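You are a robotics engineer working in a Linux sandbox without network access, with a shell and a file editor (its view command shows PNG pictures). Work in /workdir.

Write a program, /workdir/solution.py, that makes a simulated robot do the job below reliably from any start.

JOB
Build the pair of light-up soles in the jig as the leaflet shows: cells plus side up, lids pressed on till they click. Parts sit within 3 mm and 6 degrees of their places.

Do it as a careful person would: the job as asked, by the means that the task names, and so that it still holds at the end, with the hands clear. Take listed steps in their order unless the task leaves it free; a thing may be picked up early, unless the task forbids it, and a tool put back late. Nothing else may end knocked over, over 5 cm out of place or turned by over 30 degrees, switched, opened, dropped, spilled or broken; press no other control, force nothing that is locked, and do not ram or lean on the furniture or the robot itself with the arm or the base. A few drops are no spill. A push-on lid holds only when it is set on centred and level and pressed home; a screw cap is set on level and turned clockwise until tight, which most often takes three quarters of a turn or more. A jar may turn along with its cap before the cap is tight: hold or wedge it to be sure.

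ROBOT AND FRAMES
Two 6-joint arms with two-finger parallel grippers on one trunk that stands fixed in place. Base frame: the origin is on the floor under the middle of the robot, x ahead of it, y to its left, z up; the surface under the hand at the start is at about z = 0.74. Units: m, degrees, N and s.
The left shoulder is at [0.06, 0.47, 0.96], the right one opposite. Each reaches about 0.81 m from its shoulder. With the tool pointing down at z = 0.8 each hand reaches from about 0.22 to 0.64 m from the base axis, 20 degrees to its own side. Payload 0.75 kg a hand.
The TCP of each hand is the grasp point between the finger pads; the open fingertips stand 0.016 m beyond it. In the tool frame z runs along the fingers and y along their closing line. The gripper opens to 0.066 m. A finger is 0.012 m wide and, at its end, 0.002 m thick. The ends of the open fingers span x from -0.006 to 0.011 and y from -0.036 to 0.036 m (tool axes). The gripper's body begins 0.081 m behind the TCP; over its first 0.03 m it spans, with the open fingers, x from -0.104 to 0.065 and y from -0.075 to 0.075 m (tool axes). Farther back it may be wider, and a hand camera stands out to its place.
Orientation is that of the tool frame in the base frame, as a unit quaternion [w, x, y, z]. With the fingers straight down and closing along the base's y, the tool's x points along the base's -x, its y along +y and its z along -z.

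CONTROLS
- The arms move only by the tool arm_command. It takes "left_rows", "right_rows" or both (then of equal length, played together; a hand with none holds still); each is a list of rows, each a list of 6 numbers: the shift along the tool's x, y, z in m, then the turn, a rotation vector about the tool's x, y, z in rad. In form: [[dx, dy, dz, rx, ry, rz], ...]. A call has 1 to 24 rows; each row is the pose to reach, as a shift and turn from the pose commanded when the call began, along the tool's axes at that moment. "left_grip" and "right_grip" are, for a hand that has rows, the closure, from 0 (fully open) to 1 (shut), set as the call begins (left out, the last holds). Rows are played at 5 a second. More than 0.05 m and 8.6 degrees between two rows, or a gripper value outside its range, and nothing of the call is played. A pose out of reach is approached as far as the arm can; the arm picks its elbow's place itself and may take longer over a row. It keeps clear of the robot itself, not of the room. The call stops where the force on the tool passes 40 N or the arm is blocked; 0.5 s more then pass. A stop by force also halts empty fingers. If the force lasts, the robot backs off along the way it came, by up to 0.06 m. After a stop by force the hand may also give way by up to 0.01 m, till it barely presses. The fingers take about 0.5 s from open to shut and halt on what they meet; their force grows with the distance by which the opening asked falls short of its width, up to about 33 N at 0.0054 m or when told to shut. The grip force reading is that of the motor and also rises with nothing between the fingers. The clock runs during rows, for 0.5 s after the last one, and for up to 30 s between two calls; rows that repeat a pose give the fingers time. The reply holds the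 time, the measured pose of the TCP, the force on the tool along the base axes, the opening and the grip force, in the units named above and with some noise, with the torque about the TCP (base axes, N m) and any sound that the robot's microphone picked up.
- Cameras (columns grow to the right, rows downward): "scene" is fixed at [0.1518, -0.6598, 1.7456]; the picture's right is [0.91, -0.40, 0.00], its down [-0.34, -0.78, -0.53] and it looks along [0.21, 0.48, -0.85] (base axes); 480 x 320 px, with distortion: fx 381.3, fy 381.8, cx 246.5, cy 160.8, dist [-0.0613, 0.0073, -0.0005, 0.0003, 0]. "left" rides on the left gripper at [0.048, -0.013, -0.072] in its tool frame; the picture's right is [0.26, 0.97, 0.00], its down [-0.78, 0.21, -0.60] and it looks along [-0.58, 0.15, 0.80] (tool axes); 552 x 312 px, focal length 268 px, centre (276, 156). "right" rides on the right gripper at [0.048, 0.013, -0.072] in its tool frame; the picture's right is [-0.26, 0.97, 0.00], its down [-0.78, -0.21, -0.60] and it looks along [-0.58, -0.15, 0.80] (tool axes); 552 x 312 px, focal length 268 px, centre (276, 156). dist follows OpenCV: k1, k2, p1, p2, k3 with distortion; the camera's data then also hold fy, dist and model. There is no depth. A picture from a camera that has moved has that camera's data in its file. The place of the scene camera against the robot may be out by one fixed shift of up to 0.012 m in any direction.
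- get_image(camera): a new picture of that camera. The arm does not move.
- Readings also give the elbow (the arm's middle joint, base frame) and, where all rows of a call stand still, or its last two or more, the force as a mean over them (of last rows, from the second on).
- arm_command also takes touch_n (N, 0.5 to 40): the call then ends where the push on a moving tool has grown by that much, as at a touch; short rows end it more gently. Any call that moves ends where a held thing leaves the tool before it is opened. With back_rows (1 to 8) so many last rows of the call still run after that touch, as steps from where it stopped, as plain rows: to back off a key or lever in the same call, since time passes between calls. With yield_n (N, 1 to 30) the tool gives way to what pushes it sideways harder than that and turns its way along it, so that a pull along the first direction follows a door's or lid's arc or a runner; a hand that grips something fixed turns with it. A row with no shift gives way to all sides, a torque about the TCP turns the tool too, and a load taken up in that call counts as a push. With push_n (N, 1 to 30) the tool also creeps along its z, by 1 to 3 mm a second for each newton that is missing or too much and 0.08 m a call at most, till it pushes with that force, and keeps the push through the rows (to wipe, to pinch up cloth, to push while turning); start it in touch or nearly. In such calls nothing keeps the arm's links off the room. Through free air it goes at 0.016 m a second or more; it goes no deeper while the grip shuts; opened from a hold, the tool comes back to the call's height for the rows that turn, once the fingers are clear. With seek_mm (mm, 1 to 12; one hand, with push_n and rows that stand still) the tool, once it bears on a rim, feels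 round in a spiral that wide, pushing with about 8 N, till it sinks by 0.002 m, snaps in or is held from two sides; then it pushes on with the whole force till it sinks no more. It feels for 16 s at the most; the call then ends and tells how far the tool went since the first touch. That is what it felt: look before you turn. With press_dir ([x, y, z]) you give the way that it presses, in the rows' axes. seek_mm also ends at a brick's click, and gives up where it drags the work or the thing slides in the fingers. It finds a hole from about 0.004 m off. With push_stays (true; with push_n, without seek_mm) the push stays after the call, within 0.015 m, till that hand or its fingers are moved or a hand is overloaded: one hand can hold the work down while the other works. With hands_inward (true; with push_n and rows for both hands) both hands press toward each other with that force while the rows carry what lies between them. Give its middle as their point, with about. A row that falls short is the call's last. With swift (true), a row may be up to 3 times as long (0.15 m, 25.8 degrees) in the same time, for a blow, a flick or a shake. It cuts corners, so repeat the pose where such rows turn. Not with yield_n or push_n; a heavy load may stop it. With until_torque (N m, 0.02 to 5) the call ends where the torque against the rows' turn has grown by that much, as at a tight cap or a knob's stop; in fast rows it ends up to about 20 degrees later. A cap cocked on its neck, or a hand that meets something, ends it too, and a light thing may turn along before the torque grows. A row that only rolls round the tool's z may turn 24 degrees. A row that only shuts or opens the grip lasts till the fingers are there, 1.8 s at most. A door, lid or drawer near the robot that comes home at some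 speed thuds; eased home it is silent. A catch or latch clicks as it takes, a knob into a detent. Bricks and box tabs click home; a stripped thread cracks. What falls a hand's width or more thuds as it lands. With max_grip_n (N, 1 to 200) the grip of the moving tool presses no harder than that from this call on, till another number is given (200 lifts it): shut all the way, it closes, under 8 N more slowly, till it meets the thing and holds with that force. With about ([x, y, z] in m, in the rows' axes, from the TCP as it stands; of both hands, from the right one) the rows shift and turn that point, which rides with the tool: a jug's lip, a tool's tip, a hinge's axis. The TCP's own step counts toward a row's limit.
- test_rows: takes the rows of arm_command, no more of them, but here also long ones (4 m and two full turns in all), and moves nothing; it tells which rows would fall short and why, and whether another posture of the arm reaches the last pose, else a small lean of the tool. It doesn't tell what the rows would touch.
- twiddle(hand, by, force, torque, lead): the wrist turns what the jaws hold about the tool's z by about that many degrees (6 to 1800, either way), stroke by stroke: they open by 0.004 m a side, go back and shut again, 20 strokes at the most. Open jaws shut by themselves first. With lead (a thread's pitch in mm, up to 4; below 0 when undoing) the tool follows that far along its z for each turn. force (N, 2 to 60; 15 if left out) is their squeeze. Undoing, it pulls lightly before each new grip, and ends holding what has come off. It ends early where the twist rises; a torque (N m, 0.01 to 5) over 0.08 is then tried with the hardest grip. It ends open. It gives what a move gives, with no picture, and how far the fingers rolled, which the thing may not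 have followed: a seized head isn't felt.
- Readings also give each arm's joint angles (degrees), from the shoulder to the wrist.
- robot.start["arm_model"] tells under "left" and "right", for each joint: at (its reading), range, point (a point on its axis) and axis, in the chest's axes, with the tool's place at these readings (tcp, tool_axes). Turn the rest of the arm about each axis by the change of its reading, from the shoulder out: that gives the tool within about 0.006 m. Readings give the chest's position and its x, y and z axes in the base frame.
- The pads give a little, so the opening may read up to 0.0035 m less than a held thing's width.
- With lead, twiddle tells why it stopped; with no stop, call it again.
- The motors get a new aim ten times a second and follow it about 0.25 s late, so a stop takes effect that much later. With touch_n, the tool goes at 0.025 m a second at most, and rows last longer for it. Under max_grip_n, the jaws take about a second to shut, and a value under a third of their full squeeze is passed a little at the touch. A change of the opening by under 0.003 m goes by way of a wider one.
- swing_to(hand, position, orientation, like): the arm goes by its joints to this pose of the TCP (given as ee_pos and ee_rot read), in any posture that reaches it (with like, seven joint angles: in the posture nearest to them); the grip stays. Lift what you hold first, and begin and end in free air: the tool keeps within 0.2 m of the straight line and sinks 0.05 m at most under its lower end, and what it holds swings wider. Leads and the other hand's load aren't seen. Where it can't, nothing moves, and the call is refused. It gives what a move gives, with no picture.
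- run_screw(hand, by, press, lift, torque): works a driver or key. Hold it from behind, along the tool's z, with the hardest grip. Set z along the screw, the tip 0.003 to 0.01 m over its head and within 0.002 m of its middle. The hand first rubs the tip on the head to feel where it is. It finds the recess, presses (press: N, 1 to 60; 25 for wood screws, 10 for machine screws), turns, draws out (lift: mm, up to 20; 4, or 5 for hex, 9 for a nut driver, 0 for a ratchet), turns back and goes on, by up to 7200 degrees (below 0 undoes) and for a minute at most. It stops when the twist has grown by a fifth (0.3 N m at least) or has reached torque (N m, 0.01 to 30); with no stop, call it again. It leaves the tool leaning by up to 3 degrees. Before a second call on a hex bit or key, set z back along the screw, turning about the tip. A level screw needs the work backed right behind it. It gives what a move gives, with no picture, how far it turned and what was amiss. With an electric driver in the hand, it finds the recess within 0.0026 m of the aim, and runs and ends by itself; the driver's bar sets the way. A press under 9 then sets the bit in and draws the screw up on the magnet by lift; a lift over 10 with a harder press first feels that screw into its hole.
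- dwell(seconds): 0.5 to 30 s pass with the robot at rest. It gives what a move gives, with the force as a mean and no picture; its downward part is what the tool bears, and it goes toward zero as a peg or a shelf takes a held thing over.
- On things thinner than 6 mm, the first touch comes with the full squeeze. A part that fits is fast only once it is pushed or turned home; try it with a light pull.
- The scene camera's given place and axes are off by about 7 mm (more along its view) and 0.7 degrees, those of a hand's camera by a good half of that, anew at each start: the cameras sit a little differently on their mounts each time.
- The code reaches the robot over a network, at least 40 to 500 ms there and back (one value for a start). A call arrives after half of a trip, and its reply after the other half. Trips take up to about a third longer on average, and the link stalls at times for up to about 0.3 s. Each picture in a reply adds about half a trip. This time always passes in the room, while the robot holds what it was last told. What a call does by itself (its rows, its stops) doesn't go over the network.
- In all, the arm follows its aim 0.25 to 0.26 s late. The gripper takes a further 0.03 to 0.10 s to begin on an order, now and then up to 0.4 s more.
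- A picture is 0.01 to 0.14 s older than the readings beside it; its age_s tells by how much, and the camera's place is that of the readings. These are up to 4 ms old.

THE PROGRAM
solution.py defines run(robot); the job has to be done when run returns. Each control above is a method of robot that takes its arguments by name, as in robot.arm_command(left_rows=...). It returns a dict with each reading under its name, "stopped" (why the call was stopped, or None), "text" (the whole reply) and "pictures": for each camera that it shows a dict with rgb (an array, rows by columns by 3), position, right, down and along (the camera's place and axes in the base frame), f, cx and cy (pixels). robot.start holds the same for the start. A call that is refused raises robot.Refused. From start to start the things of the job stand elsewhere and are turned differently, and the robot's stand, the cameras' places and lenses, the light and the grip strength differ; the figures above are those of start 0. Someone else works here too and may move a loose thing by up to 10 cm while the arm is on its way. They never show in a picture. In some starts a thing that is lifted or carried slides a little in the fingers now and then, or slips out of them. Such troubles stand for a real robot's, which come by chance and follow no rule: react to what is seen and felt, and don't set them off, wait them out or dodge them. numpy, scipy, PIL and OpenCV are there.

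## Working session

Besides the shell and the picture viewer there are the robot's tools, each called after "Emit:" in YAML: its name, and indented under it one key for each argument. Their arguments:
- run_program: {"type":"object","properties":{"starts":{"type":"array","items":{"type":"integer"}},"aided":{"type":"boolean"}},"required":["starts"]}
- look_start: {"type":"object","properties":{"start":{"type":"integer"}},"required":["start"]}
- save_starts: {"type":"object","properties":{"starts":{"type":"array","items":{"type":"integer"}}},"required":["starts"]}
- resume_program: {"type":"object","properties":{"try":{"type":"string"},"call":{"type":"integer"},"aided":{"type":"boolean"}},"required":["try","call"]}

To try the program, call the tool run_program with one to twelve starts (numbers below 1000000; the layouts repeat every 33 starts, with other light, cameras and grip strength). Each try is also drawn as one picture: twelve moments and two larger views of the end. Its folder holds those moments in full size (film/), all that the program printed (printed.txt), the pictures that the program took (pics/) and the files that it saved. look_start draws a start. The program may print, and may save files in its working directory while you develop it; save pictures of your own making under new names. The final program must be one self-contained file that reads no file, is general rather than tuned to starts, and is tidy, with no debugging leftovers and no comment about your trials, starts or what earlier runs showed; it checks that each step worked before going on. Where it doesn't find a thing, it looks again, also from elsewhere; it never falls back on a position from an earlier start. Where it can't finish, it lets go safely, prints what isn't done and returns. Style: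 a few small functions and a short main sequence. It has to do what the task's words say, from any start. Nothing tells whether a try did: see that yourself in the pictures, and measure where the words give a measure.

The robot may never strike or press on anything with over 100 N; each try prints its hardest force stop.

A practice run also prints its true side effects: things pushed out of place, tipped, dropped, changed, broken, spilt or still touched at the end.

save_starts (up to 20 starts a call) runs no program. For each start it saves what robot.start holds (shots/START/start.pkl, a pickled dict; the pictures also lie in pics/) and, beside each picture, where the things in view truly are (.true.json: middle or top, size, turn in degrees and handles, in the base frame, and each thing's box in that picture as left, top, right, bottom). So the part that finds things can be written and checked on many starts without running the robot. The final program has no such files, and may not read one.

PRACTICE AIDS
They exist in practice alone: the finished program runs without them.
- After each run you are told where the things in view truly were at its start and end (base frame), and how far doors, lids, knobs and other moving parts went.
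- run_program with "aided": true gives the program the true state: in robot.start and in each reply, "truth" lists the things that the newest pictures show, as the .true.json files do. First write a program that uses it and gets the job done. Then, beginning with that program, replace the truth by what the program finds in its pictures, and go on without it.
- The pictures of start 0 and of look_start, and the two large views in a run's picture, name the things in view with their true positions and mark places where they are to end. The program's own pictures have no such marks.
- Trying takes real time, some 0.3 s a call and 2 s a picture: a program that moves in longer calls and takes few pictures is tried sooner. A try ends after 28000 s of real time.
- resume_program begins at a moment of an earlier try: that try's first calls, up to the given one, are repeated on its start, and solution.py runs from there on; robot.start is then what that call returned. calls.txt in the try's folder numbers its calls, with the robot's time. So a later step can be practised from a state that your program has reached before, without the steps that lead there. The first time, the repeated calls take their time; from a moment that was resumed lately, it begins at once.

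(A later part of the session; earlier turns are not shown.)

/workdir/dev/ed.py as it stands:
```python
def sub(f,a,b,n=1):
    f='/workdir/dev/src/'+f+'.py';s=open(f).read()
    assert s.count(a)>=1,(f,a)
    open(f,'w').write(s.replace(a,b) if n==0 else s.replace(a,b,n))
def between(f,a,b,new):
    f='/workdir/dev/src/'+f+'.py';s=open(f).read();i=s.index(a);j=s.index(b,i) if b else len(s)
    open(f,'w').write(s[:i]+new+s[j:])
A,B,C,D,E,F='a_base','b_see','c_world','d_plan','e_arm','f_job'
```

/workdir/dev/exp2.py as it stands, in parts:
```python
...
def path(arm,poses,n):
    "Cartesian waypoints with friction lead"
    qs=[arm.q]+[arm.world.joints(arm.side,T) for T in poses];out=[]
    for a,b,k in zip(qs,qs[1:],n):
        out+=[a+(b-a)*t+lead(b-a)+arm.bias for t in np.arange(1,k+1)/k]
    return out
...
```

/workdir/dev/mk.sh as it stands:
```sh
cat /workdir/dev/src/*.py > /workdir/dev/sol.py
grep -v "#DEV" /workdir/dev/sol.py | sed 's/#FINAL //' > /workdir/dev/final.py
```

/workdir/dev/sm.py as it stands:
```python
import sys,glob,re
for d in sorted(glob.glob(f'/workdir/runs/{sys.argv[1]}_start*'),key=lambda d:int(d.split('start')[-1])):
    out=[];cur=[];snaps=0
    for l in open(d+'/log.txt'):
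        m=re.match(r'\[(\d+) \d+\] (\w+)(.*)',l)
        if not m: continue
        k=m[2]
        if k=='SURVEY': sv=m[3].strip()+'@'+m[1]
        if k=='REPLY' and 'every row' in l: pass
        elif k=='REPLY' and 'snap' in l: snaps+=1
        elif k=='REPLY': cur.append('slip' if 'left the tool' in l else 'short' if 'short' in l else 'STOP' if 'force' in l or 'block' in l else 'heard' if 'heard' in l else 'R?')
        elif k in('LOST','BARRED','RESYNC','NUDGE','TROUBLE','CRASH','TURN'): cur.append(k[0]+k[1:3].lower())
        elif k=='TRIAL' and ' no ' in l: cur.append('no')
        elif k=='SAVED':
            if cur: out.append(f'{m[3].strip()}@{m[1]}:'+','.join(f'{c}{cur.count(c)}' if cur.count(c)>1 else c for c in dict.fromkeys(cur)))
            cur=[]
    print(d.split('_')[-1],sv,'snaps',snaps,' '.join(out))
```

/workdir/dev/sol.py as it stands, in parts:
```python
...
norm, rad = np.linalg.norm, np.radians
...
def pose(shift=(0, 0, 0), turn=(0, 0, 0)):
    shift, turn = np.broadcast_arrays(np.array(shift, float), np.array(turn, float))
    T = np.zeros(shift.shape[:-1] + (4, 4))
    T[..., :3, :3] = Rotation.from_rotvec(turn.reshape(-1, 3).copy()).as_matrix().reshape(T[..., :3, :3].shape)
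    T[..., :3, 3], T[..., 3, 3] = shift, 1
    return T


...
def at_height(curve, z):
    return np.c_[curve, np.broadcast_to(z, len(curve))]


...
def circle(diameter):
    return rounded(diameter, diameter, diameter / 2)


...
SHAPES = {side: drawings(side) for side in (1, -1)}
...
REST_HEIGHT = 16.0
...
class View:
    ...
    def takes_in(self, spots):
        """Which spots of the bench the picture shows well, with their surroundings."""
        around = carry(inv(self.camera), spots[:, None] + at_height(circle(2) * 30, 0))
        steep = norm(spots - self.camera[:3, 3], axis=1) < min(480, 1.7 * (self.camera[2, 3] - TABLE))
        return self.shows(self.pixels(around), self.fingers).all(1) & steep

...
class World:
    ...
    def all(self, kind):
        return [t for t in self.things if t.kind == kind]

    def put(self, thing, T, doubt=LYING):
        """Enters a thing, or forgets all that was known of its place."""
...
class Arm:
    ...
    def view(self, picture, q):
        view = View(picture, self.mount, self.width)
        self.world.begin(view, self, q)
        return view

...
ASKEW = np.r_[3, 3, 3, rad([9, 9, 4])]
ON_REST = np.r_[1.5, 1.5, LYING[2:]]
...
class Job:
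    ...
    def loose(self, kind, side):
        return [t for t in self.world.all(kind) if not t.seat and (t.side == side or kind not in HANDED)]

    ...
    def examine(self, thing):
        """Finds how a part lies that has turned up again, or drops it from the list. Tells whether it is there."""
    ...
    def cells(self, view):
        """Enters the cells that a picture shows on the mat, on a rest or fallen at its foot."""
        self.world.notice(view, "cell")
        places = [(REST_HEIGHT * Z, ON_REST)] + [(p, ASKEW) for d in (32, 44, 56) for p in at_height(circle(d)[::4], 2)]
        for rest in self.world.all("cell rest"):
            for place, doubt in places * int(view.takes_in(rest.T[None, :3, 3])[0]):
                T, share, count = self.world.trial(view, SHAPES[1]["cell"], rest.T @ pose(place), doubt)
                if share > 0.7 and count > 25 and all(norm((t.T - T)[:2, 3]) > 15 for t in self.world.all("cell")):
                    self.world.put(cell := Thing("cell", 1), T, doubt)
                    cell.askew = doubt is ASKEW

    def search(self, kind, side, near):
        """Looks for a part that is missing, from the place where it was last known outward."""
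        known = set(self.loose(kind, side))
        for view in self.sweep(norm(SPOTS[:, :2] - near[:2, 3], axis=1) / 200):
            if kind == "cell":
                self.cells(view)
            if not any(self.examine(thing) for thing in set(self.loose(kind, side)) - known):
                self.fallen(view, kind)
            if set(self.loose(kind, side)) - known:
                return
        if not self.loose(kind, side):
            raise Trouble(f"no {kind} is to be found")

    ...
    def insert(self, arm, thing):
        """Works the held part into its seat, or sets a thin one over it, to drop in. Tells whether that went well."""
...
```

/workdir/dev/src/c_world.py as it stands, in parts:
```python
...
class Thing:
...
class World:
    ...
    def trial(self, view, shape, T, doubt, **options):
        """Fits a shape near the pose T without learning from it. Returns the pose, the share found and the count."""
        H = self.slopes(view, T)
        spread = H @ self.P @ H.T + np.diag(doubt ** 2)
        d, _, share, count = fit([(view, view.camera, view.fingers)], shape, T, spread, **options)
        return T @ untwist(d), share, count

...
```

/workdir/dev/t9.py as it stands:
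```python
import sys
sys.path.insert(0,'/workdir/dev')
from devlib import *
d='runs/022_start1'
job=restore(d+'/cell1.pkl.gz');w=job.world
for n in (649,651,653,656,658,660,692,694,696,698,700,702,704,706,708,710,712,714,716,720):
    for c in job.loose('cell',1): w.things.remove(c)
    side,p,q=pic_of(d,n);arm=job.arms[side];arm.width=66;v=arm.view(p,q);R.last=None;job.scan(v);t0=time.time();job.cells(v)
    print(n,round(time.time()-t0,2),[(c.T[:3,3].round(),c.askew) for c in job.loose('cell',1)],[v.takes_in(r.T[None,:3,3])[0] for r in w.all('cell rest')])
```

```bash
cd /workdir; cat > dev/e26.py <<'E'
import sys
sys.path.insert(0,'/workdir/dev')
from ed import *
between(F,'''        places = [(REST_HEIGHT''','''    def search(self''','''        places = [(REST_HEIGHT * Z, ON_REST)] + [(p, ASKEW) for d in (32, 44, 56) for p in at_height(circle(d)[::4], 2)]
        for rest in self.world.all("cell rest"):
            if view.takes_in(rest.T[None, :3, 3])[0]:
                fits = [self.world.trial(view, SHAPES[1]["cell"], rest.T @ pose(p), doubt) for p, doubt in places]
                best = np.argmax([share * (count > 25) + 0.2 * (i == 0) for i, (_, share, count) in enumerate(fits)])
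                T, share, _ = fits[best]
                if share > 0.6 and all(norm((t.T - T)[:2, 3]) > 15 for t in self.world.all("cell")):
                    self.world.put(cell := Thing("cell", 1), T, places[best][1])
                    cell.askew = best > 0

''')
sub(F,"if not any(self.examine(thing) for thing in set(self.loose(kind, side)) - known):","if not [thing for thing in set(self.loose(kind, side)) - known if self.examine(thing)]:")
E
python3 dev/e26.py && sh dev/mk.sh && python3 dev/t9.py | cut -c1-70 | grep array; (time timeout 500 python3 dev/fake.py 23 0.008) 2>&1 | tail -8;  grep -E "DROP" runs/fake23/log.txt
```

```text
649 0.73 [(array([ 585., -276.,  742.]), np.True_)] [np.False_, np.Tru
651 0.6 [(array([ 586., -276.,  741.]), np.True_)] [np.False_, np.True
653 0.63 [(array([ 586., -275.,  740.]), np.True_)] [np.False_, np.Tru
658 0.04 [(array([ 585., -276.,  740.]), False)] [np.False_, np.False_
692 0.65 [(array([ 586., -277.,  741.]), np.True_)] [np.False_, np.Tru
694 0.61 [(array([ 585., -276.,  741.]), np.True_)] [np.False_, np.Tru
698 0.7 [(array([ 586., -277.,  740.]), np.True_)] [np.False_, np.True
700 0.64 [(array([ 586., -276.,  741.]), np.True_)] [np.False_, np.Tru
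708 0.62 [(array([ 585., -275.,  742.]), np.True_)] [np.False_, np.Tru
23 left: ([], 2) 893.0000000000506 91.35114574432373

real	1m32.296s
user	1m34.212s
sys	0m0.651s
[426 599] FAKE DROP heel light [ 377.5 -144.9  752.8]
```

Emit:
run_program:
  starts: [33,34,35,38,39,40,41,43,46,47,55,57]
  aided: true

```text
start 33: the program ran to its end; ended at 1202 s after 715 calls; force stops 0; side effects: none; picture: runs/024_start33/film.png
truly, at the start (base frame, m): left outsole middle [0.465, 0.182, 0.747], turned -90.0 degrees; left midsole middle [0.501, -0.494, 0.749], turned -65.0 degrees; left ball cushion middle [0.269, 0.222, 0.744], turned -178.0 degrees; left toe cushion middle [0.273, -0.359, 0.744], turned 76.0 degrees; shank middle [0.317, 0.162, 0.744], turned 167.0 degrees; heel light middle [0.594, 0.402, 0.748], turned -67.0 degrees; coin cell middle [0.404, 0.41, 0.758], turned -89.0 degrees; right outsole middle [0.402, -0.23, 0.747], turned 101.0 degrees; right midsole middle [0.511, 0.298, 0.749], turned -84.0 degrees; right ball cushion middle [0.253, -0.224, 0.744], turned 128.0 degrees; heel light middle [0.363, -0.333, 0.748], turned -26.0 degrees; coin cell middle [0.568, -0.368, 0.758], turned -127.0 degrees; cell lid middle [0.279, 0.414, 0.745], turned -20.0 degrees; cell lid middle [0.571, -0.095, 0.745], turned -63.0 degrees; cell rest middle [0.568, -0.368, 0.748], turned -127.0 degrees; cell rest middle [0.404, 0.41, 0.748], turned -89.0 degrees
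truly, at the end (base frame, m): left outsole middle [0.385, 0.027, 0.755], turned -91.0 degrees; left midsole middle [0.385, 0.027, 0.761], turned -91.0 degrees; left ball cushion middle [0.415, 0.026, 0.768], turned -90.0 degrees; left toe cushion middle [0.453, 0.026, 0.768], turned -91.0 degrees; shank middle [0.372, 0.027, 0.769], turned -91.0 degrees; heel light middle [0.326, 0.027, 0.76], turned 88.0 degrees; right outsole middle [0.385, -0.077, 0.755], turned -91.0 degrees; right midsole middle [0.386, -0.077, 0.761], turned -91.0 degrees; right ball cushion middle [0.416, -0.078, 0.768], turned -90.0 degrees; right toe cushion middle [0.454, -0.078, 0.768], turned -92.0 degrees; shank middle [0.373, -0.076, 0.769], turned 88.0 degrees; heel light middle [0.327, -0.076, 0.76], turned 89.0 degrees; coin cell middle [0.326, -0.076, 0.763], turned -65.0 degrees; cell lid middle [0.326, 0.027, 0.77], turned 80.0 degrees; cell lid middle [0.327, -0.076, 0.77], turned 38.0 degrees; cell rest middle [0.404, 0.41, 0.748], turned -89.0 degrees

start 34: the program ran to its end; ended at 1760 s after 998 calls; force stops 1, the hardest at 40 N; side effects: none; picture: runs/024_start34/film.png
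truly, at the start (base frame, m): left outsole middle [0.41, 0.323, 0.747], turned -90.0 degrees; left midsole middle [0.463, -0.187, 0.749], turned -90.0 degrees; left ball cushion middle [0.511, 0.461, 0.744], turned -90.0 degrees; left toe cushion middle [0.257, -0.081, 0.744], turned -85.0 degrees; shank middle [0.373, 0.441, 0.744], turned 162.0 degrees; heel light middle [0.341, 0.502, 0.748], turned 100.0 degrees; coin cell middle [0.668, 0.472, 0.758], turned -70.0 degrees; right outsole middle [0.425, -0.05, 0.747], turned -93.0 degrees; right midsole middle [0.629, 0.57, 0.749], turned 77.0 degrees; right ball cushion middle [0.364, -0.311, 0.744], turned -150.0 degrees; shank middle [0.53, -0.297, 0.744], turned -68.0 degrees; heel light middle [0.266, -0.141, 0.748], turned 79.0 degrees; coin cell middle [0.61, -0.288, 0.758], turned -85.0 degrees; cell lid middle [0.267, 0.484, 0.745], turned -72.0 degrees; cell lid middle [0.615, -0.209, 0.745], turned -169.0 degrees; cell rest middle [0.61, -0.288, 0.748], turned -85.0 degrees
truly, at the end (base frame, m): left outsole middle [0.435, 0.177, 0.755], turned -90.0 degrees; left midsole middle [0.434, 0.178, 0.761], turned -90.0 degrees; left ball cushion middle [0.465, 0.178, 0.768], turned -90.0 degrees; left toe cushion middle [0.502, 0.178, 0.768], turned -90.0 degrees; shank middle [0.421, 0.177, 0.769], turned -90.0 degrees; heel light middle [0.375, 0.178, 0.76], turned 90.0 degrees; right outsole middle [0.435, 0.073, 0.755], turned -90.0 degrees; right midsole middle [0.436, 0.073, 0.761], turned -90.0 degrees; right ball cushion middle [0.467, 0.073, 0.768], turned -91.0 degrees; right toe cushion middle [0.504, 0.073, 0.768], turned -90.0 degrees; shank middle [0.422, 0.074, 0.769], turned 89.0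 degrees; heel light middle [0.377, 0.074, 0.76], turned -89.0 degrees; cell lid middle [0.375, 0.178, 0.772], turned -28.0 degrees; cell rest middle [0.668, 0.471, 0.748], turned -70.0 degrees; football boot of junior size middle [0.435, -0.841, 0.774], turned 98.0 degrees
TROUBLE cell -1 no cell is to be found
TROUBLE lid -1 the cell must go in first

start 35: the program ran to its end; ended at 1155 s after 735 calls; force stops 0; side effects: none; picture: runs/024_start35/film.png
truly, at the start (base frame, m): left outsole middle [0.442, 0.12, 0.747], turned -91.0 degrees; left midsole middle [0.398, -0.587, 0.749], turned -82.0 degrees; left ball cushion middle [0.249, -0.003, 0.744], turned 1.0 degrees; left toe cushion middle [0.598, -0.256, 0.744], turned 119.0 degrees; shank middle [0.376, 0.393, 0.744], turned 90.0 degrees; heel light middle [0.458, 0.416, 0.748], turned 57.0 degrees; coin cell middle [0.556, 0.334, 0.758], turned -103.0 degrees; right outsole middle [0.362, -0.355, 0.747], turned 178.0 degrees; right midsole middle [0.471, 0.222, 0.749], turned -88.0 degrees; right ball cushion middle [0.264, -0.169, 0.744], turned 67.0 degrees; right toe cushion middle [0.384, 0.317, 0.744], turned -176.0 degrees; shank middle [0.256, -0.293, 0.744], turned 0.0 degrees; heel light middle [0.703, -0.34, 0.748], turned -37.0 degrees; cell lid middle [0.267, 0.146, 0.745], turned 160.0 degrees; cell lid middle [0.49, -0.339, 0.745], turned 171.0 degrees; cell rest middle [0.526, -0.428, 0.748], turned -93.0 degrees
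truly, at the end (base frame, m): left outsole middle [0.435, -0.023, 0.755], turned -90.0 degrees; left midsole middle [0.436, -0.023, 0.761], turned -89.0 degrees; left ball cushion middle [0.466, -0.023, 0.768], turned -89.0 degrees; left toe cushion middle [0.503, -0.022, 0.768], turned -90.0 degrees; shank middle [0.423, -0.024, 0.769], turned -89.0 degrees; heel light middle [0.377, -0.025, 0.76], turned 90.0 degrees; coin cell middle [0.377, -0.024, 0.763], turned 118.0 degrees; right outsole middle [0.436, -0.128, 0.755], turned -90.0 degrees; right midsole middle [0.436, -0.128, 0.761], turned -89.0 degrees; right ball cushion middle [0.467, -0.128, 0.768], turned -89.0 degrees; right toe cushion middle [0.505, -0.128, 0.768], turned -90.0 degrees; shank middle [0.423, -0.128, 0.769], turned 91.0 degrees; heel light middle [0.377, -0.129, 0.76], turned 89.0 degrees; cell lid middle [0.377, -0.025, 0.77], turned -70.0 degrees; cell lid middle [0.377, -0.129, 0.77], turned 11.0 degrees; cell rest middle [0.525, -0.428, 0.748], turned -93.0 degrees

start 38: the program ran to its end; ended at 1079 s after 793 calls; force stops 0; side effects: none; picture: runs/024_start38/film.png
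truly, at the start (base frame, m): left outsole middle [0.62, 0.103, 0.747], turned 179.0 degrees; left midsole middle [0.377, -0.106, 0.749], turned 121.0 degrees; left ball cushion middle [0.376, 0.415, 0.744], turned 87.0 degrees; shank middle [0.264, 0.328, 0.744], turned -30.0 degrees; heel light middle [0.31, 0.461, 0.748], turned -111.0 degrees; coin cell middle [0.522, 0.451, 0.758], turned -110.0 degrees; right outsole middle [0.284, -0.318, 0.747], turned 164.0 degrees; right midsole middle [0.63, 0.477, 0.749], turned 13.0 degrees; right ball cushion middle [0.535, -0.083, 0.744], turned 48.0 degrees; right toe cushion middle [0.532, 0.284, 0.744], turned 154.0 degrees; shank middle [0.536, -0.143, 0.744], turned 92.0 degrees; coin cell middle [0.573, -0.213, 0.758], turned -93.0 degrees; cell lid middle [0.339, 0.523, 0.745], turned -41.0 degrees; cell lid middle [0.543, -0.013, 0.745], turned -150.0 degrees; cell rest middle [0.573, -0.213, 0.748], turned -93.0 degrees; cell rest middle [0.522, 0.451, 0.748], turned -110.0 degrees
truly, at the end (base frame, m): left outsole middle [0.435, 0.178, 0.755], turned -90.0 degrees; left midsole middle [0.436, 0.178, 0.761], turned -91.0 degrees; shank middle [0.423, 0.178, 0.769], turned 89.0 degrees; heel light middle [0.377, 0.179, 0.76], turned -90.0 degrees; right outsole middle [0.435, 0.073, 0.755], turned -90.0 degrees; right midsole middle [0.435, 0.074, 0.761], turned -90.0 degrees; right ball cushion middle [0.465, 0.073, 0.768], turned -90.0 degrees; right toe cushion middle [0.503, 0.073, 0.768], turned -90.0 degrees; shank middle [0.422, 0.074, 0.769], turned -91.0 degrees; heel light middle [0.376, 0.074, 0.76], turned -90.0 degrees; cell lid middle [0.377, 0.179, 0.77], turned 8.0 degrees; cell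 lid middle [0.376, 0.074, 0.77], turned -169.0 degrees; cell rest middle [0.521, 0.451, 0.748], turned -110.0 degrees; cell rest middle [0.573, -0.213, 0.748], turned -93.0 degrees; football boot of junior size middle [0.435, -0.841, 0.774], turned 98.0 degrees

start 39: the program ran to its end; ended at 1816 s after 983 calls; force stops 0; side effects: none; picture: runs/024_start39/film.png
truly, at the start (base frame, m): left outsole middle [0.448, 0.257, 0.747], turned -79.0 degrees; left midsole middle [0.438, -0.225, 0.749], turned -91.0 degrees; left ball cushion middle [0.339, 0.488, 0.744], turned 175.0 degrees; left toe cushion middle [0.304, -0.112, 0.744], turned 110.0 degrees; heel light middle [0.435, 0.524, 0.748], turned 74.0 degrees; coin cell middle [0.714, 0.349, 0.758], turned -95.0 degrees; right outsole middle [0.559, -0.102, 0.747], turned 96.0 degrees; right midsole middle [0.502, 0.408, 0.749], turned -119.0 degrees; right ball cushion middle [0.318, 0.094, 0.744], turned -49.0 degrees; right toe cushion middle [0.35, 0.357, 0.744], turned -170.0 degrees; shank middle [0.426, -0.334, 0.744], turned 1.0 degrees; heel light middle [0.425, -0.102, 0.748], turned -177.0 degrees; coin cell middle [0.527, -0.326, 0.758], turned -52.0 degrees; cell lid middle [0.28, 0.292, 0.745], turned 85.0 degrees; cell lid middle [0.297, -0.304, 0.745], turned 75.0 degrees; cell rest middle [0.527, -0.326, 0.748], turned -52.0 degrees
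truly, at the end (base frame, m): left outsole middle [0.485, 0.128, 0.755], turned -90.0 degrees; left midsole middle [0.486, 0.128, 0.761], turned -90.0 degrees; left ball cushion middle [0.516, 0.128, 0.768], turned -89.0 degrees; left toe cushion middle [0.554, 0.128, 0.768], turned -90.0 degrees; shank middle [0.473, 0.128, 0.769], turned 90.0 degrees; heel light middle [0.427, 0.127, 0.76], turned -90.0 degrees; coin cell middle [0.428, 0.127, 0.763], turned 158.0 degrees; right outsole middle [0.485, 0.023, 0.755], turned -90.0 degrees; right midsole middle [0.485, 0.023, 0.761], turned -90.0 degrees; right ball cushion middle [0.516, 0.023, 0.768], turned -89.0 degrees; right toe cushion middle [0.553, 0.023, 0.768], turned -91.0 degrees; shank middle [0.472, 0.023, 0.769], turned -90.0 degrees; heel light middle [0.426, 0.024, 0.76], turned -90.0 degrees; cell lid middle [0.427, 0.127, 0.77], turned -144.0 degrees; cell lid middle [0.426, 0.024, 0.77], turned -81.0 degrees; cell rest middle [0.527, -0.325, 0.748], turned -52.0 degrees

start 40: the program ran to its end; ended at 1330 s after 714 calls; force stops 0; side effects: none; picture: runs/024_start40/film.png
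truly, at the start (base frame, m): left outsole middle [0.657, 0.213, 0.747], turned 39.0 degrees; left midsole middle [0.513, -0.221, 0.749], turned -99.0 degrees; left ball cushion middle [0.502, 0.452, 0.744], turned -173.0 degrees; left toe cushion middle [0.321, 0.202, 0.744], turned -83.0 degrees; shank middle [0.444, 0.232, 0.744], turned -144.0 degrees; heel light middle [0.392, 0.506, 0.748], turned 59.0 degrees; right outsole middle [0.599, -0.115, 0.747], turned -91.0 degrees; right midsole middle [0.447, 0.341, 0.749], turned -74.0 degrees; right ball cushion middle [0.329, -0.16, 0.744], turned -170.0 degrees; right toe cushion middle [0.694, 0.41, 0.744], turned 136.0 degrees; shank middle [0.335, -0.234, 0.744], turned 47.0 degrees; heel light middle [0.555, -0.39, 0.748], turned -165.0 degrees; coin cell middle [0.554, -0.313, 0.758], turned -95.0 degrees; cell lid middle [0.615, 0.55, 0.745], turned 127.0 degrees; cell lid middle [0.694, -0.291, 0.745], turned 123.0 degrees; cell rest middle [0.554, -0.313, 0.748], turned -95.0 degrees
truly, at the end (base frame, m): left outsole middle [0.485, 0.128, 0.755], turned -90.0 degrees; left midsole middle [0.486, 0.127, 0.761], turned -90.0 degrees; left ball cushion middle [0.517, 0.128, 0.768], turned -89.0 degrees; left toe cushion middle [0.555, 0.127, 0.768], turned -91.0 degrees; shank middle [0.473, 0.127, 0.769], turned -90.0 degrees; heel light middle [0.427, 0.126, 0.76], turned -91.0 degrees; right outsole middle [0.485, 0.023, 0.755], turned -90.0 degrees; right midsole middle [0.485, 0.022, 0.761], turned -90.0 degrees; right ball cushion middle [0.516, 0.023, 0.768], turned -89.0 degrees; right toe cushion middle [0.553, 0.023, 0.768], turned -91.0 degrees; shank middle [0.471, 0.023, 0.769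], turned -89.0 degrees; heel light middle [0.426, 0.022, 0.76], turned 90.0 degrees; coin cell middle [0.426, 0.022, 0.763], turned -76.0 degrees; cell lid middle [0.427, 0.126, 0.77], turned 86.0 degrees; cell lid middle [0.426, 0.022, 0.77], turned 164.0 degrees; cell rest middle [0.595, 0.465, 0.748], turned -95.0 degrees

start 41: the program ran to its end; ended at 1111 s after 687 calls; force stops 0; side effects: none; picture: runs/024_start41/film.png
truly, at the start (base frame, m): left outsole middle [0.468, 0.252, 0.747], turned -89.0 degrees; left midsole middle [0.335, -0.351, 0.749], turned 20.0 degrees; left ball cushion middle [0.298, 0.232, 0.744], turned -170.0 degrees; left toe cushion middle [0.297, 0.048, 0.744], turned -117.0 degrees; shank middle [0.67, 0.404, 0.744], turned 3.0 degrees; heel light middle [0.68, 0.181, 0.748], turned -17.0 degrees; coin cell middle [0.622, 0.373, 0.758], turned -89.0 degrees; right outsole middle [0.602, -0.147, 0.747], turned -86.0 degrees; right midsole middle [0.482, 0.423, 0.749], turned -174.0 degrees; right ball cushion middle [0.36, -0.123, 0.744], turned 2.0 degrees; right toe cushion middle [0.699, 0.463, 0.744], turned 15.0 degrees; shank middle [0.29, -0.108, 0.744], turned 54.0 degrees; heel light middle [0.46, -0.198, 0.748], turned 112.0 degrees; coin cell middle [0.673, -0.26, 0.758], turned -83.0 degrees; cell lid middle [0.665, 0.075, 0.745], turned 11.0 degrees; cell lid middle [0.452, -0.111, 0.745], turned 136.0 degrees
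truly, at the end (base frame, m): left outsole middle [0.486, 0.077, 0.755], turned -90.0 degrees; left midsole middle [0.486, 0.077, 0.761], turned -90.0 degrees; left ball cushion middle [0.517, 0.077, 0.768], turned -90.0 degrees; left toe cushion middle [0.555, 0.078, 0.768], turned -90.0 degrees; shank middle [0.474, 0.077, 0.769], turned -90.0 degrees; heel light middle [0.428, 0.077, 0.76], turned -90.0 degrees; right outsole middle [0.485, -0.028, 0.755], turned -91.0 degrees; right midsole middle [0.485, -0.028, 0.761], turned -91.0 degrees; right ball cushion middle [0.515, -0.029, 0.768], turned -92.0 degrees; right toe cushion middle [0.553, -0.03, 0.768], turned -92.0 degrees; shank middle [0.472, -0.027, 0.769], turned -91.0 degrees; heel light middle [0.426, -0.026, 0.76], turned -93.0 degrees; cell lid middle [0.428, 0.077, 0.77], turned 60.0 degrees; cell lid middle [0.426, -0.026, 0.77], turned 134.0 degrees; cell rest middle [0.622, 0.373, 0.748], turned -89.0 degrees

start 43: the program ran to its end; ended at 1556 s after 865 calls; force stops 0; side effects: none; picture: runs/024_start43/film.png
truly, at the start (base frame, m): left outsole middle [0.632, 0.2, 0.747], turned -103.0 degrees; left midsole middle [0.6, -0.275, 0.749], turned -88.0 degrees; left ball cushion middle [0.427, 0.209, 0.744], turned 178.0 degrees; left toe cushion middle [0.4, -0.431, 0.744], turned -89.0 degrees; shank middle [0.375, 0.32, 0.744], turned 37.0 degrees; heel light middle [0.524, 0.402, 0.748], turned 155.0 degrees; coin cell middle [0.749, 0.304, 0.758], turned -90.0 degrees; right outsole middle [0.682, -0.107, 0.747], turned -18.0 degrees; right midsole middle [0.574, 0.319, 0.749], turned -85.0 degrees; right ball cushion middle [0.33, -0.39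, 0.744], turned 80.0 degrees; right toe cushion middle [0.363, 0.024, 0.744], turned 86.0 degrees; shank middle [0.422, -0.313, 0.744], turned 89.0 degrees; heel light middle [0.385, -0.265, 0.748], turned 175.0 degrees; coin cell middle [0.58, -0.36, 0.758], turned -106.0 degrees; cell lid middle [0.617, 0.447, 0.745], turned 166.0 degrees; cell lid middle [0.357, -0.152, 0.745], turned 113.0 degrees
truly, at the end (base frame, m): left outsole middle [0.535, 0.078, 0.755], turned -90.0 degrees; left midsole middle [0.535, 0.078, 0.761], turned -90.0 degrees; left ball cushion middle [0.565, 0.078, 0.768], turned -90.0 degrees; shank middle [0.521, 0.077, 0.769], turned 90.0 degrees; heel light middle [0.475, 0.077, 0.76], turned 91.0 degrees; right outsole middle [0.535, -0.028, 0.755], turned -90.0 degrees; right midsole middle [0.535, -0.028, 0.761], turned -90.0 degrees; cell lid middle [0.475, 0.077, 0.77], turned 66.0 degrees; cell rest middle [0.579, -0.359, 0.748], turned -106.0 degrees

start 46: the program ran to its end; ended at 2077 s after 1142 calls; force stops 0; side effects: none; picture: runs/024_start46/film.png
truly, at the start (base frame, m): left outsole middle [0.565, 0.143, 0.747], turned 107.0 degrees; left midsole middle [0.477, -0.366, 0.749], turned -72.0 degrees; left ball cushion middle [0.397, 0.44, 0.744], turned 81.0 degrees; left toe cushion middle [0.306, -0.461, 0.744], turned 162.0 degrees; shank middle [0.562, 0.401, 0.744], turned -9.0 degrees; heel light middle [0.335, 0.183, 0.748], turned -3.0 degrees; coin cell middle [0.659, 0.343, 0.758], turned -82.0 degrees; right outsole middle [0.491, -0.219, 0.747], turned -94.0 degrees; right midsole middle [0.482, 0.281, 0.749], turned -97.0 degrees; right ball cushion middle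 [0.297, -0.01, 0.744], turned -40.0 degrees; right toe cushion middle [0.311, 0.327, 0.744], turned 154.0 degrees; shank middle [0.281, -0.21, 0.744], turned 44.0 degrees; heel light middle [0.55, -0.488, 0.748], turned 43.0 degrees; coin cell middle [0.625, -0.449, 0.758], turned -100.0 degrees; cell lid middle [0.683, 0.235, 0.745], turned 169.0 degrees; cell lid middle [0.629, -0.181, 0.745], turned 88.0 degrees
truly, at the end (base frame, m): left outsole middle [0.484, 0.028, 0.755], turned -89.0 degrees; left midsole middle [0.484, 0.027, 0.761], turned -89.0 degrees; left ball cushion middle [0.514, 0.027, 0.768], turned -90.0 degrees; left toe cushion middle [0.553, 0.027, 0.768], turned -90.0 degrees; shank middle [0.471, 0.027, 0.769], turned -90.0 degrees; heel light middle [0.425, 0.026, 0.76], turned 91.0 degrees; right outsole middle [0.486, -0.078, 0.755], turned -90.0 degrees; right midsole middle [0.486, -0.078, 0.761], turned -90.0 degrees; right ball cushion middle [0.436, -0.031, 0.774], turned -122.0 degrees; right toe cushion middle [0.554, -0.078, 0.768], turned -90.0 degrees; shank middle [0.473, -0.077, 0.769], turned -90.0 degrees; heel light middle [0.427, -0.077, 0.76], turned 89.0 degrees; coin cell middle [0.427, -0.077, 0.763], turned -18.0 degrees; cell lid middle [0.425, 0.026, 0.77], turned 159.0 degrees; cell rest middle [0.625, -0.449, 0.748], turned -100.0 degrees; cell rest middle [0.657, 0.342, 0.748], turned -81.0 degrees
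TROUBLE ball cushion -1 no ball cushion is to be found

start 47: the program ran to its end; ended at 1366 s after 723 calls; force stops 0; side effects: none; picture: runs/024_start47/film.png
truly, at the start (base frame, m): left outsole middle [0.47, 0.185, 0.747], turned 89.0 degrees; left midsole middle [0.502, -0.274, 0.749], turned -88.0 degrees; left toe cushion middle [0.247, -0.079, 0.744], turned -12.0 degrees; shank middle [0.247, 0.307, 0.744], turned 36.0 degrees; heel light middle [0.303, 0.483, 0.748], turned -49.0 degrees; coin cell middle [0.472, 0.298, 0.758], turned -70.0 degrees; right outsole middle [0.434, -0.161, 0.747], turned -89.0 degrees; right midsole middle [0.685, 0.4, 0.749], turned 176.0 degrees; right ball cushion middle [0.284, -0.25, 0.744], turned -157.0 degrees; right toe cushion middle [0.318, 0.257, 0.744], turned -33.0 degrees; shank middle [0.309, -0.479, 0.744], turned 157.0 degrees; heel light middle [0.384, -0.386, 0.748], turned 101.0 degrees; cell lid middle [0.555, 0.302, 0.745], turned 82.0 degrees; cell lid middle [0.585, -0.021, 0.745], turned -154.0 degrees; cell rest middle [0.472, 0.298, 0.748], turned -70.0 degrees; cell rest middle [0.552, -0.4, 0.748], turned -91.0 degrees
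truly, at the end (base frame, m): left outsole middle [0.435, 0.078, 0.755], turned -90.0 degrees; left midsole middle [0.435, 0.078, 0.761], turned -90.0 degrees; left ball cushion middle [0.466, 0.078, 0.768], turned -91.0 degrees; left toe cushion middle [0.503, 0.078, 0.768], turned -90.0 degrees; shank middle [0.422, 0.078, 0.769], turned 89.0 degrees; heel light middle [0.377, 0.078, 0.76], turned 89.0 degrees; right outsole middle [0.436, -0.027, 0.755], turned -91.0 degrees; right midsole middle [0.436, -0.027, 0.761], turned -91.0 degrees; right ball cushion middle [0.467, -0.027, 0.768], turned -90.0 degrees; right toe cushion middle [0.504, -0.028, 0.768], turned -90.0 degrees; shank middle [0.423, -0.026, 0.769], turned 89.0 degrees; heel light middle [0.378, -0.025, 0.76], turned -91.0 degrees; cell lid middle [0.377, 0.078, 0.77], turned 44.0 degrees; cell lid middle [0.378, -0.025, 0.77], turned -104.0 degrees; cell rest middle [0.472, 0.298, 0.748], turned -70.0 degrees; cell rest middle [0.55, -0.399, 0.748], turned -92.0 degrees

start 55: the program ran to its end; ended at 1624 s after 873 calls; force stops 0; side effects: none; picture: runs/024_start55/film.png
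truly, at the start (base frame, m): left outsole middle [0.636, 0.337, 0.747], turned -177.0 degrees; left midsole middle [0.521, -0.122, 0.749], turned -83.0 degrees; left ball cushion middle [0.298, 0.189, 0.744], turned -51.0 degrees; left toe cushion middle [0.319, -0.212, 0.744], turned -176.0 degrees; shank middle [0.63, 0.634, 0.744], turned 119.0 degrees; heel light middle [0.659, 0.559, 0.748], turned 178.0 degrees; coin cell middle [0.497, 0.491, 0.758], turned -82.0 degrees; right outsole middle [0.406, -0.006, 0.747], turned -87.0 degrees; right midsole middle [0.376, 0.327, 0.749], turned 86.0 degrees; right ball cushion middle [0.671, 0.14, 0.744], turned 73.0 degrees; right toe cushion middle [0.432, 0.574, 0.744], turned -45.0 degrees; shank middle [0.296, -0.276, 0.744], turned 59.0 degrees; heel light middle [0.677, -0.141, 0.748], turned -61.0 degrees; coin cell middle [0.629, -0.211, 0.758], turned -71.0 degrees; cell lid middle [0.589, 0.574, 0.745], turned 8.0 degrees; cell lid middle [0.522, -0.299, 0.745], turned 99.0 degrees
truly, at the end (base frame, m): left outsole middle [0.486, 0.227, 0.755], turned -90.0 degrees; left midsole middle [0.487, 0.227, 0.761], turned -89.0 degrees; left ball cushion middle [0.517, 0.227, 0.768], turned -90.0 degrees; left toe cushion middle [0.555, 0.227, 0.768], turned -88.0 degrees; right outsole middle [0.486, 0.123, 0.755], turned -90.0 degrees; right midsole middle [0.486, 0.123, 0.761], turned -90.0 degrees; right ball cushion middle [0.699, 0.129, 0.744], turned 21.0 degrees; right toe cushion middle [0.554, 0.123, 0.769], turned -90.0 degrees; shank middle [0.474, 0.123, 0.769], turned 90.0 degrees; heel light middle [0.428, 0.123, 0.76], turned -90.0 degrees; cell lid middle [0.428, 0.123, 0.77], turned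 124.0 degrees; cell rest middle [0.497, 0.491, 0.748], turned -82.0 degrees; football boot of junior size middle [0.485, -0.79, 0.774], turned 98.0 degrees; cell rest middle [0.628, -0.211, 0.748], turned -71.0 degrees
TROUBLE ball cushion -1 the ball cushion is out of reach

start 57: the program ran to its end; ended at 1289 s after 772 calls; force stops 0; side effects: none; picture: runs/024_start57/film.png
truly, at the start (base frame, m): left outsole middle [0.393, 0.257, 0.747], turned -88.0 degrees; left midsole middle [0.356, -0.219, 0.749], turned 88.0 degrees; left ball cushion middle [0.235, 0.021, 0.744], turned -22.0 degrees; left toe cushion middle [0.398, -0.327, 0.744], turned 29.0 degrees; shank middle [0.35, 0.512, 0.744], turned -41.0 degrees; heel light middle [0.569, 0.331, 0.748], turned 94.0 degrees; right outsole middle [0.598, -0.093, 0.747], turned -16.0 degrees; right midsole middle [0.431, 0.392, 0.749], turned -78.0 degrees; right ball cushion middle [0.482, -0.106, 0.744], turned 20.0 degrees; right toe cushion middle [0.592, 0.224, 0.744], turned 117.0 degrees; shank middle [0.416, -0.418, 0.744], turned -47.0 degrees; heel light middle [0.524, -0.254, 0.748], turned 102.0 degrees; coin cell middle [0.536, -0.356, 0.758], turned -92.0 degrees; cell lid middle [0.294, 0.396, 0.745], turned 161.0 degrees; cell lid middle [0.578, -0.253, 0.745], turned -76.0 degrees; cell rest middle [0.536, -0.356, 0.748], turned -92.0 degrees
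truly, at the end (base frame, m): left outsole middle [0.435, 0.127, 0.755], turned -91.0 degrees; left midsole middle [0.436, 0.127, 0.761], turned -90.0 degrees; left ball cushion middle [0.466, 0.127, 0.768], turned -91.0 degrees; left toe cushion middle [0.504, 0.127, 0.768], turned -91.0 degrees; shank middle [0.423, 0.127, 0.769], turned 89.0 degrees; heel light middle [0.378, 0.127, 0.76], turned 89.0 degrees; right outsole middle [0.435, 0.023, 0.755], turned -89.0 degrees; right midsole middle [0.436, 0.023, 0.761], turned -90.0 degrees; right ball cushion middle [0.467, 0.023, 0.768], turned -90.0 degrees; right toe cushion middle [0.504, 0.024, 0.768], turned -91.0 degrees; shank middle [0.423, 0.023, 0.769], turned -90.0 degrees; heel light middle [0.377, 0.024, 0.76], turned 90.0 degrees; cell lid middle [0.378, 0.127, 0.77], turned -85.0 degrees; cell lid middle [0.377, 0.024, 0.77], turned 14.0 degrees; cell rest middle [0.536, -0.356, 0.748], turned -92.0 degrees; cell rest middle [0.605, 0.405, 0.748], turned -58.0 degrees
```

```bash
cd /workdir && python3 dev/sm.py 024 && wc -l dev/src/*.py
```

```text
start33 121222122@136 snaps 2 
start34 122222222@52 snaps 0 outsole1@105:slip,Los toecushion1@365:no2 shank1@428:no shank-1@485:no cell1@674:no4,Los cell-1@778:Tro lid1@993:Nud4,no,STOP lid-1@996:Tro
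start35 122222222@63 snaps 2 shank1@408:no shank-1@512:Los4,short2,Bar2 cell1@648:no2
start38 122222222@67 snaps 2 shank1@429:no shank-1@498:no cell1@609:no cell-1@739:Res2,no6
start39 122222122@136 snaps 2 outsole-1@261:Los shank1@563:no2,Nud shank-1@760:Los cell1@873:no cell-1@919:no
start40 122222222@54 snaps 2 outsole1@92:no midsole1@244:Los2,slip cell1@609:no2
start41 122222222@53 snaps 2 midsole-1@228:slip,Los cell1@579:no3
start43 122222222@117 snaps 2 midsole1@325:Los toecushion1@511:Los,no shank-1@627:no cell1@739:no
start46 122222222@56 snaps 2 midsole1@225:slip,Los,no ballcushion-1@440:slip,Los,Tro shank1@607:no cell-1@1072:slip3,Los7,Tur6
start47 122222222@54 snaps 2 midsole-1@269:Los2 cell1@584:no cell-1@636:no2
start55 122222222@79 snaps 2 midsole-1@268:slip,Los,no ballcushion-1@328:Los,Tro shank1@485:no5 shank-1@542:no heellight1@608:Los cell1@708:no2
start57 122222222@54 snaps 2 toecushion-1@430:Nud2 shank1@472:no shank-1@507:no cell1@634:no3 cell-1@678:no
  235 dev/src/a_base.py
  243 dev/src/b_see.py
  217 dev/src/c_world.py
  248 dev/src/d_plan.py
  219 dev/src/e_arm.py
  553 dev/src/f_job.py
 1715 total
```

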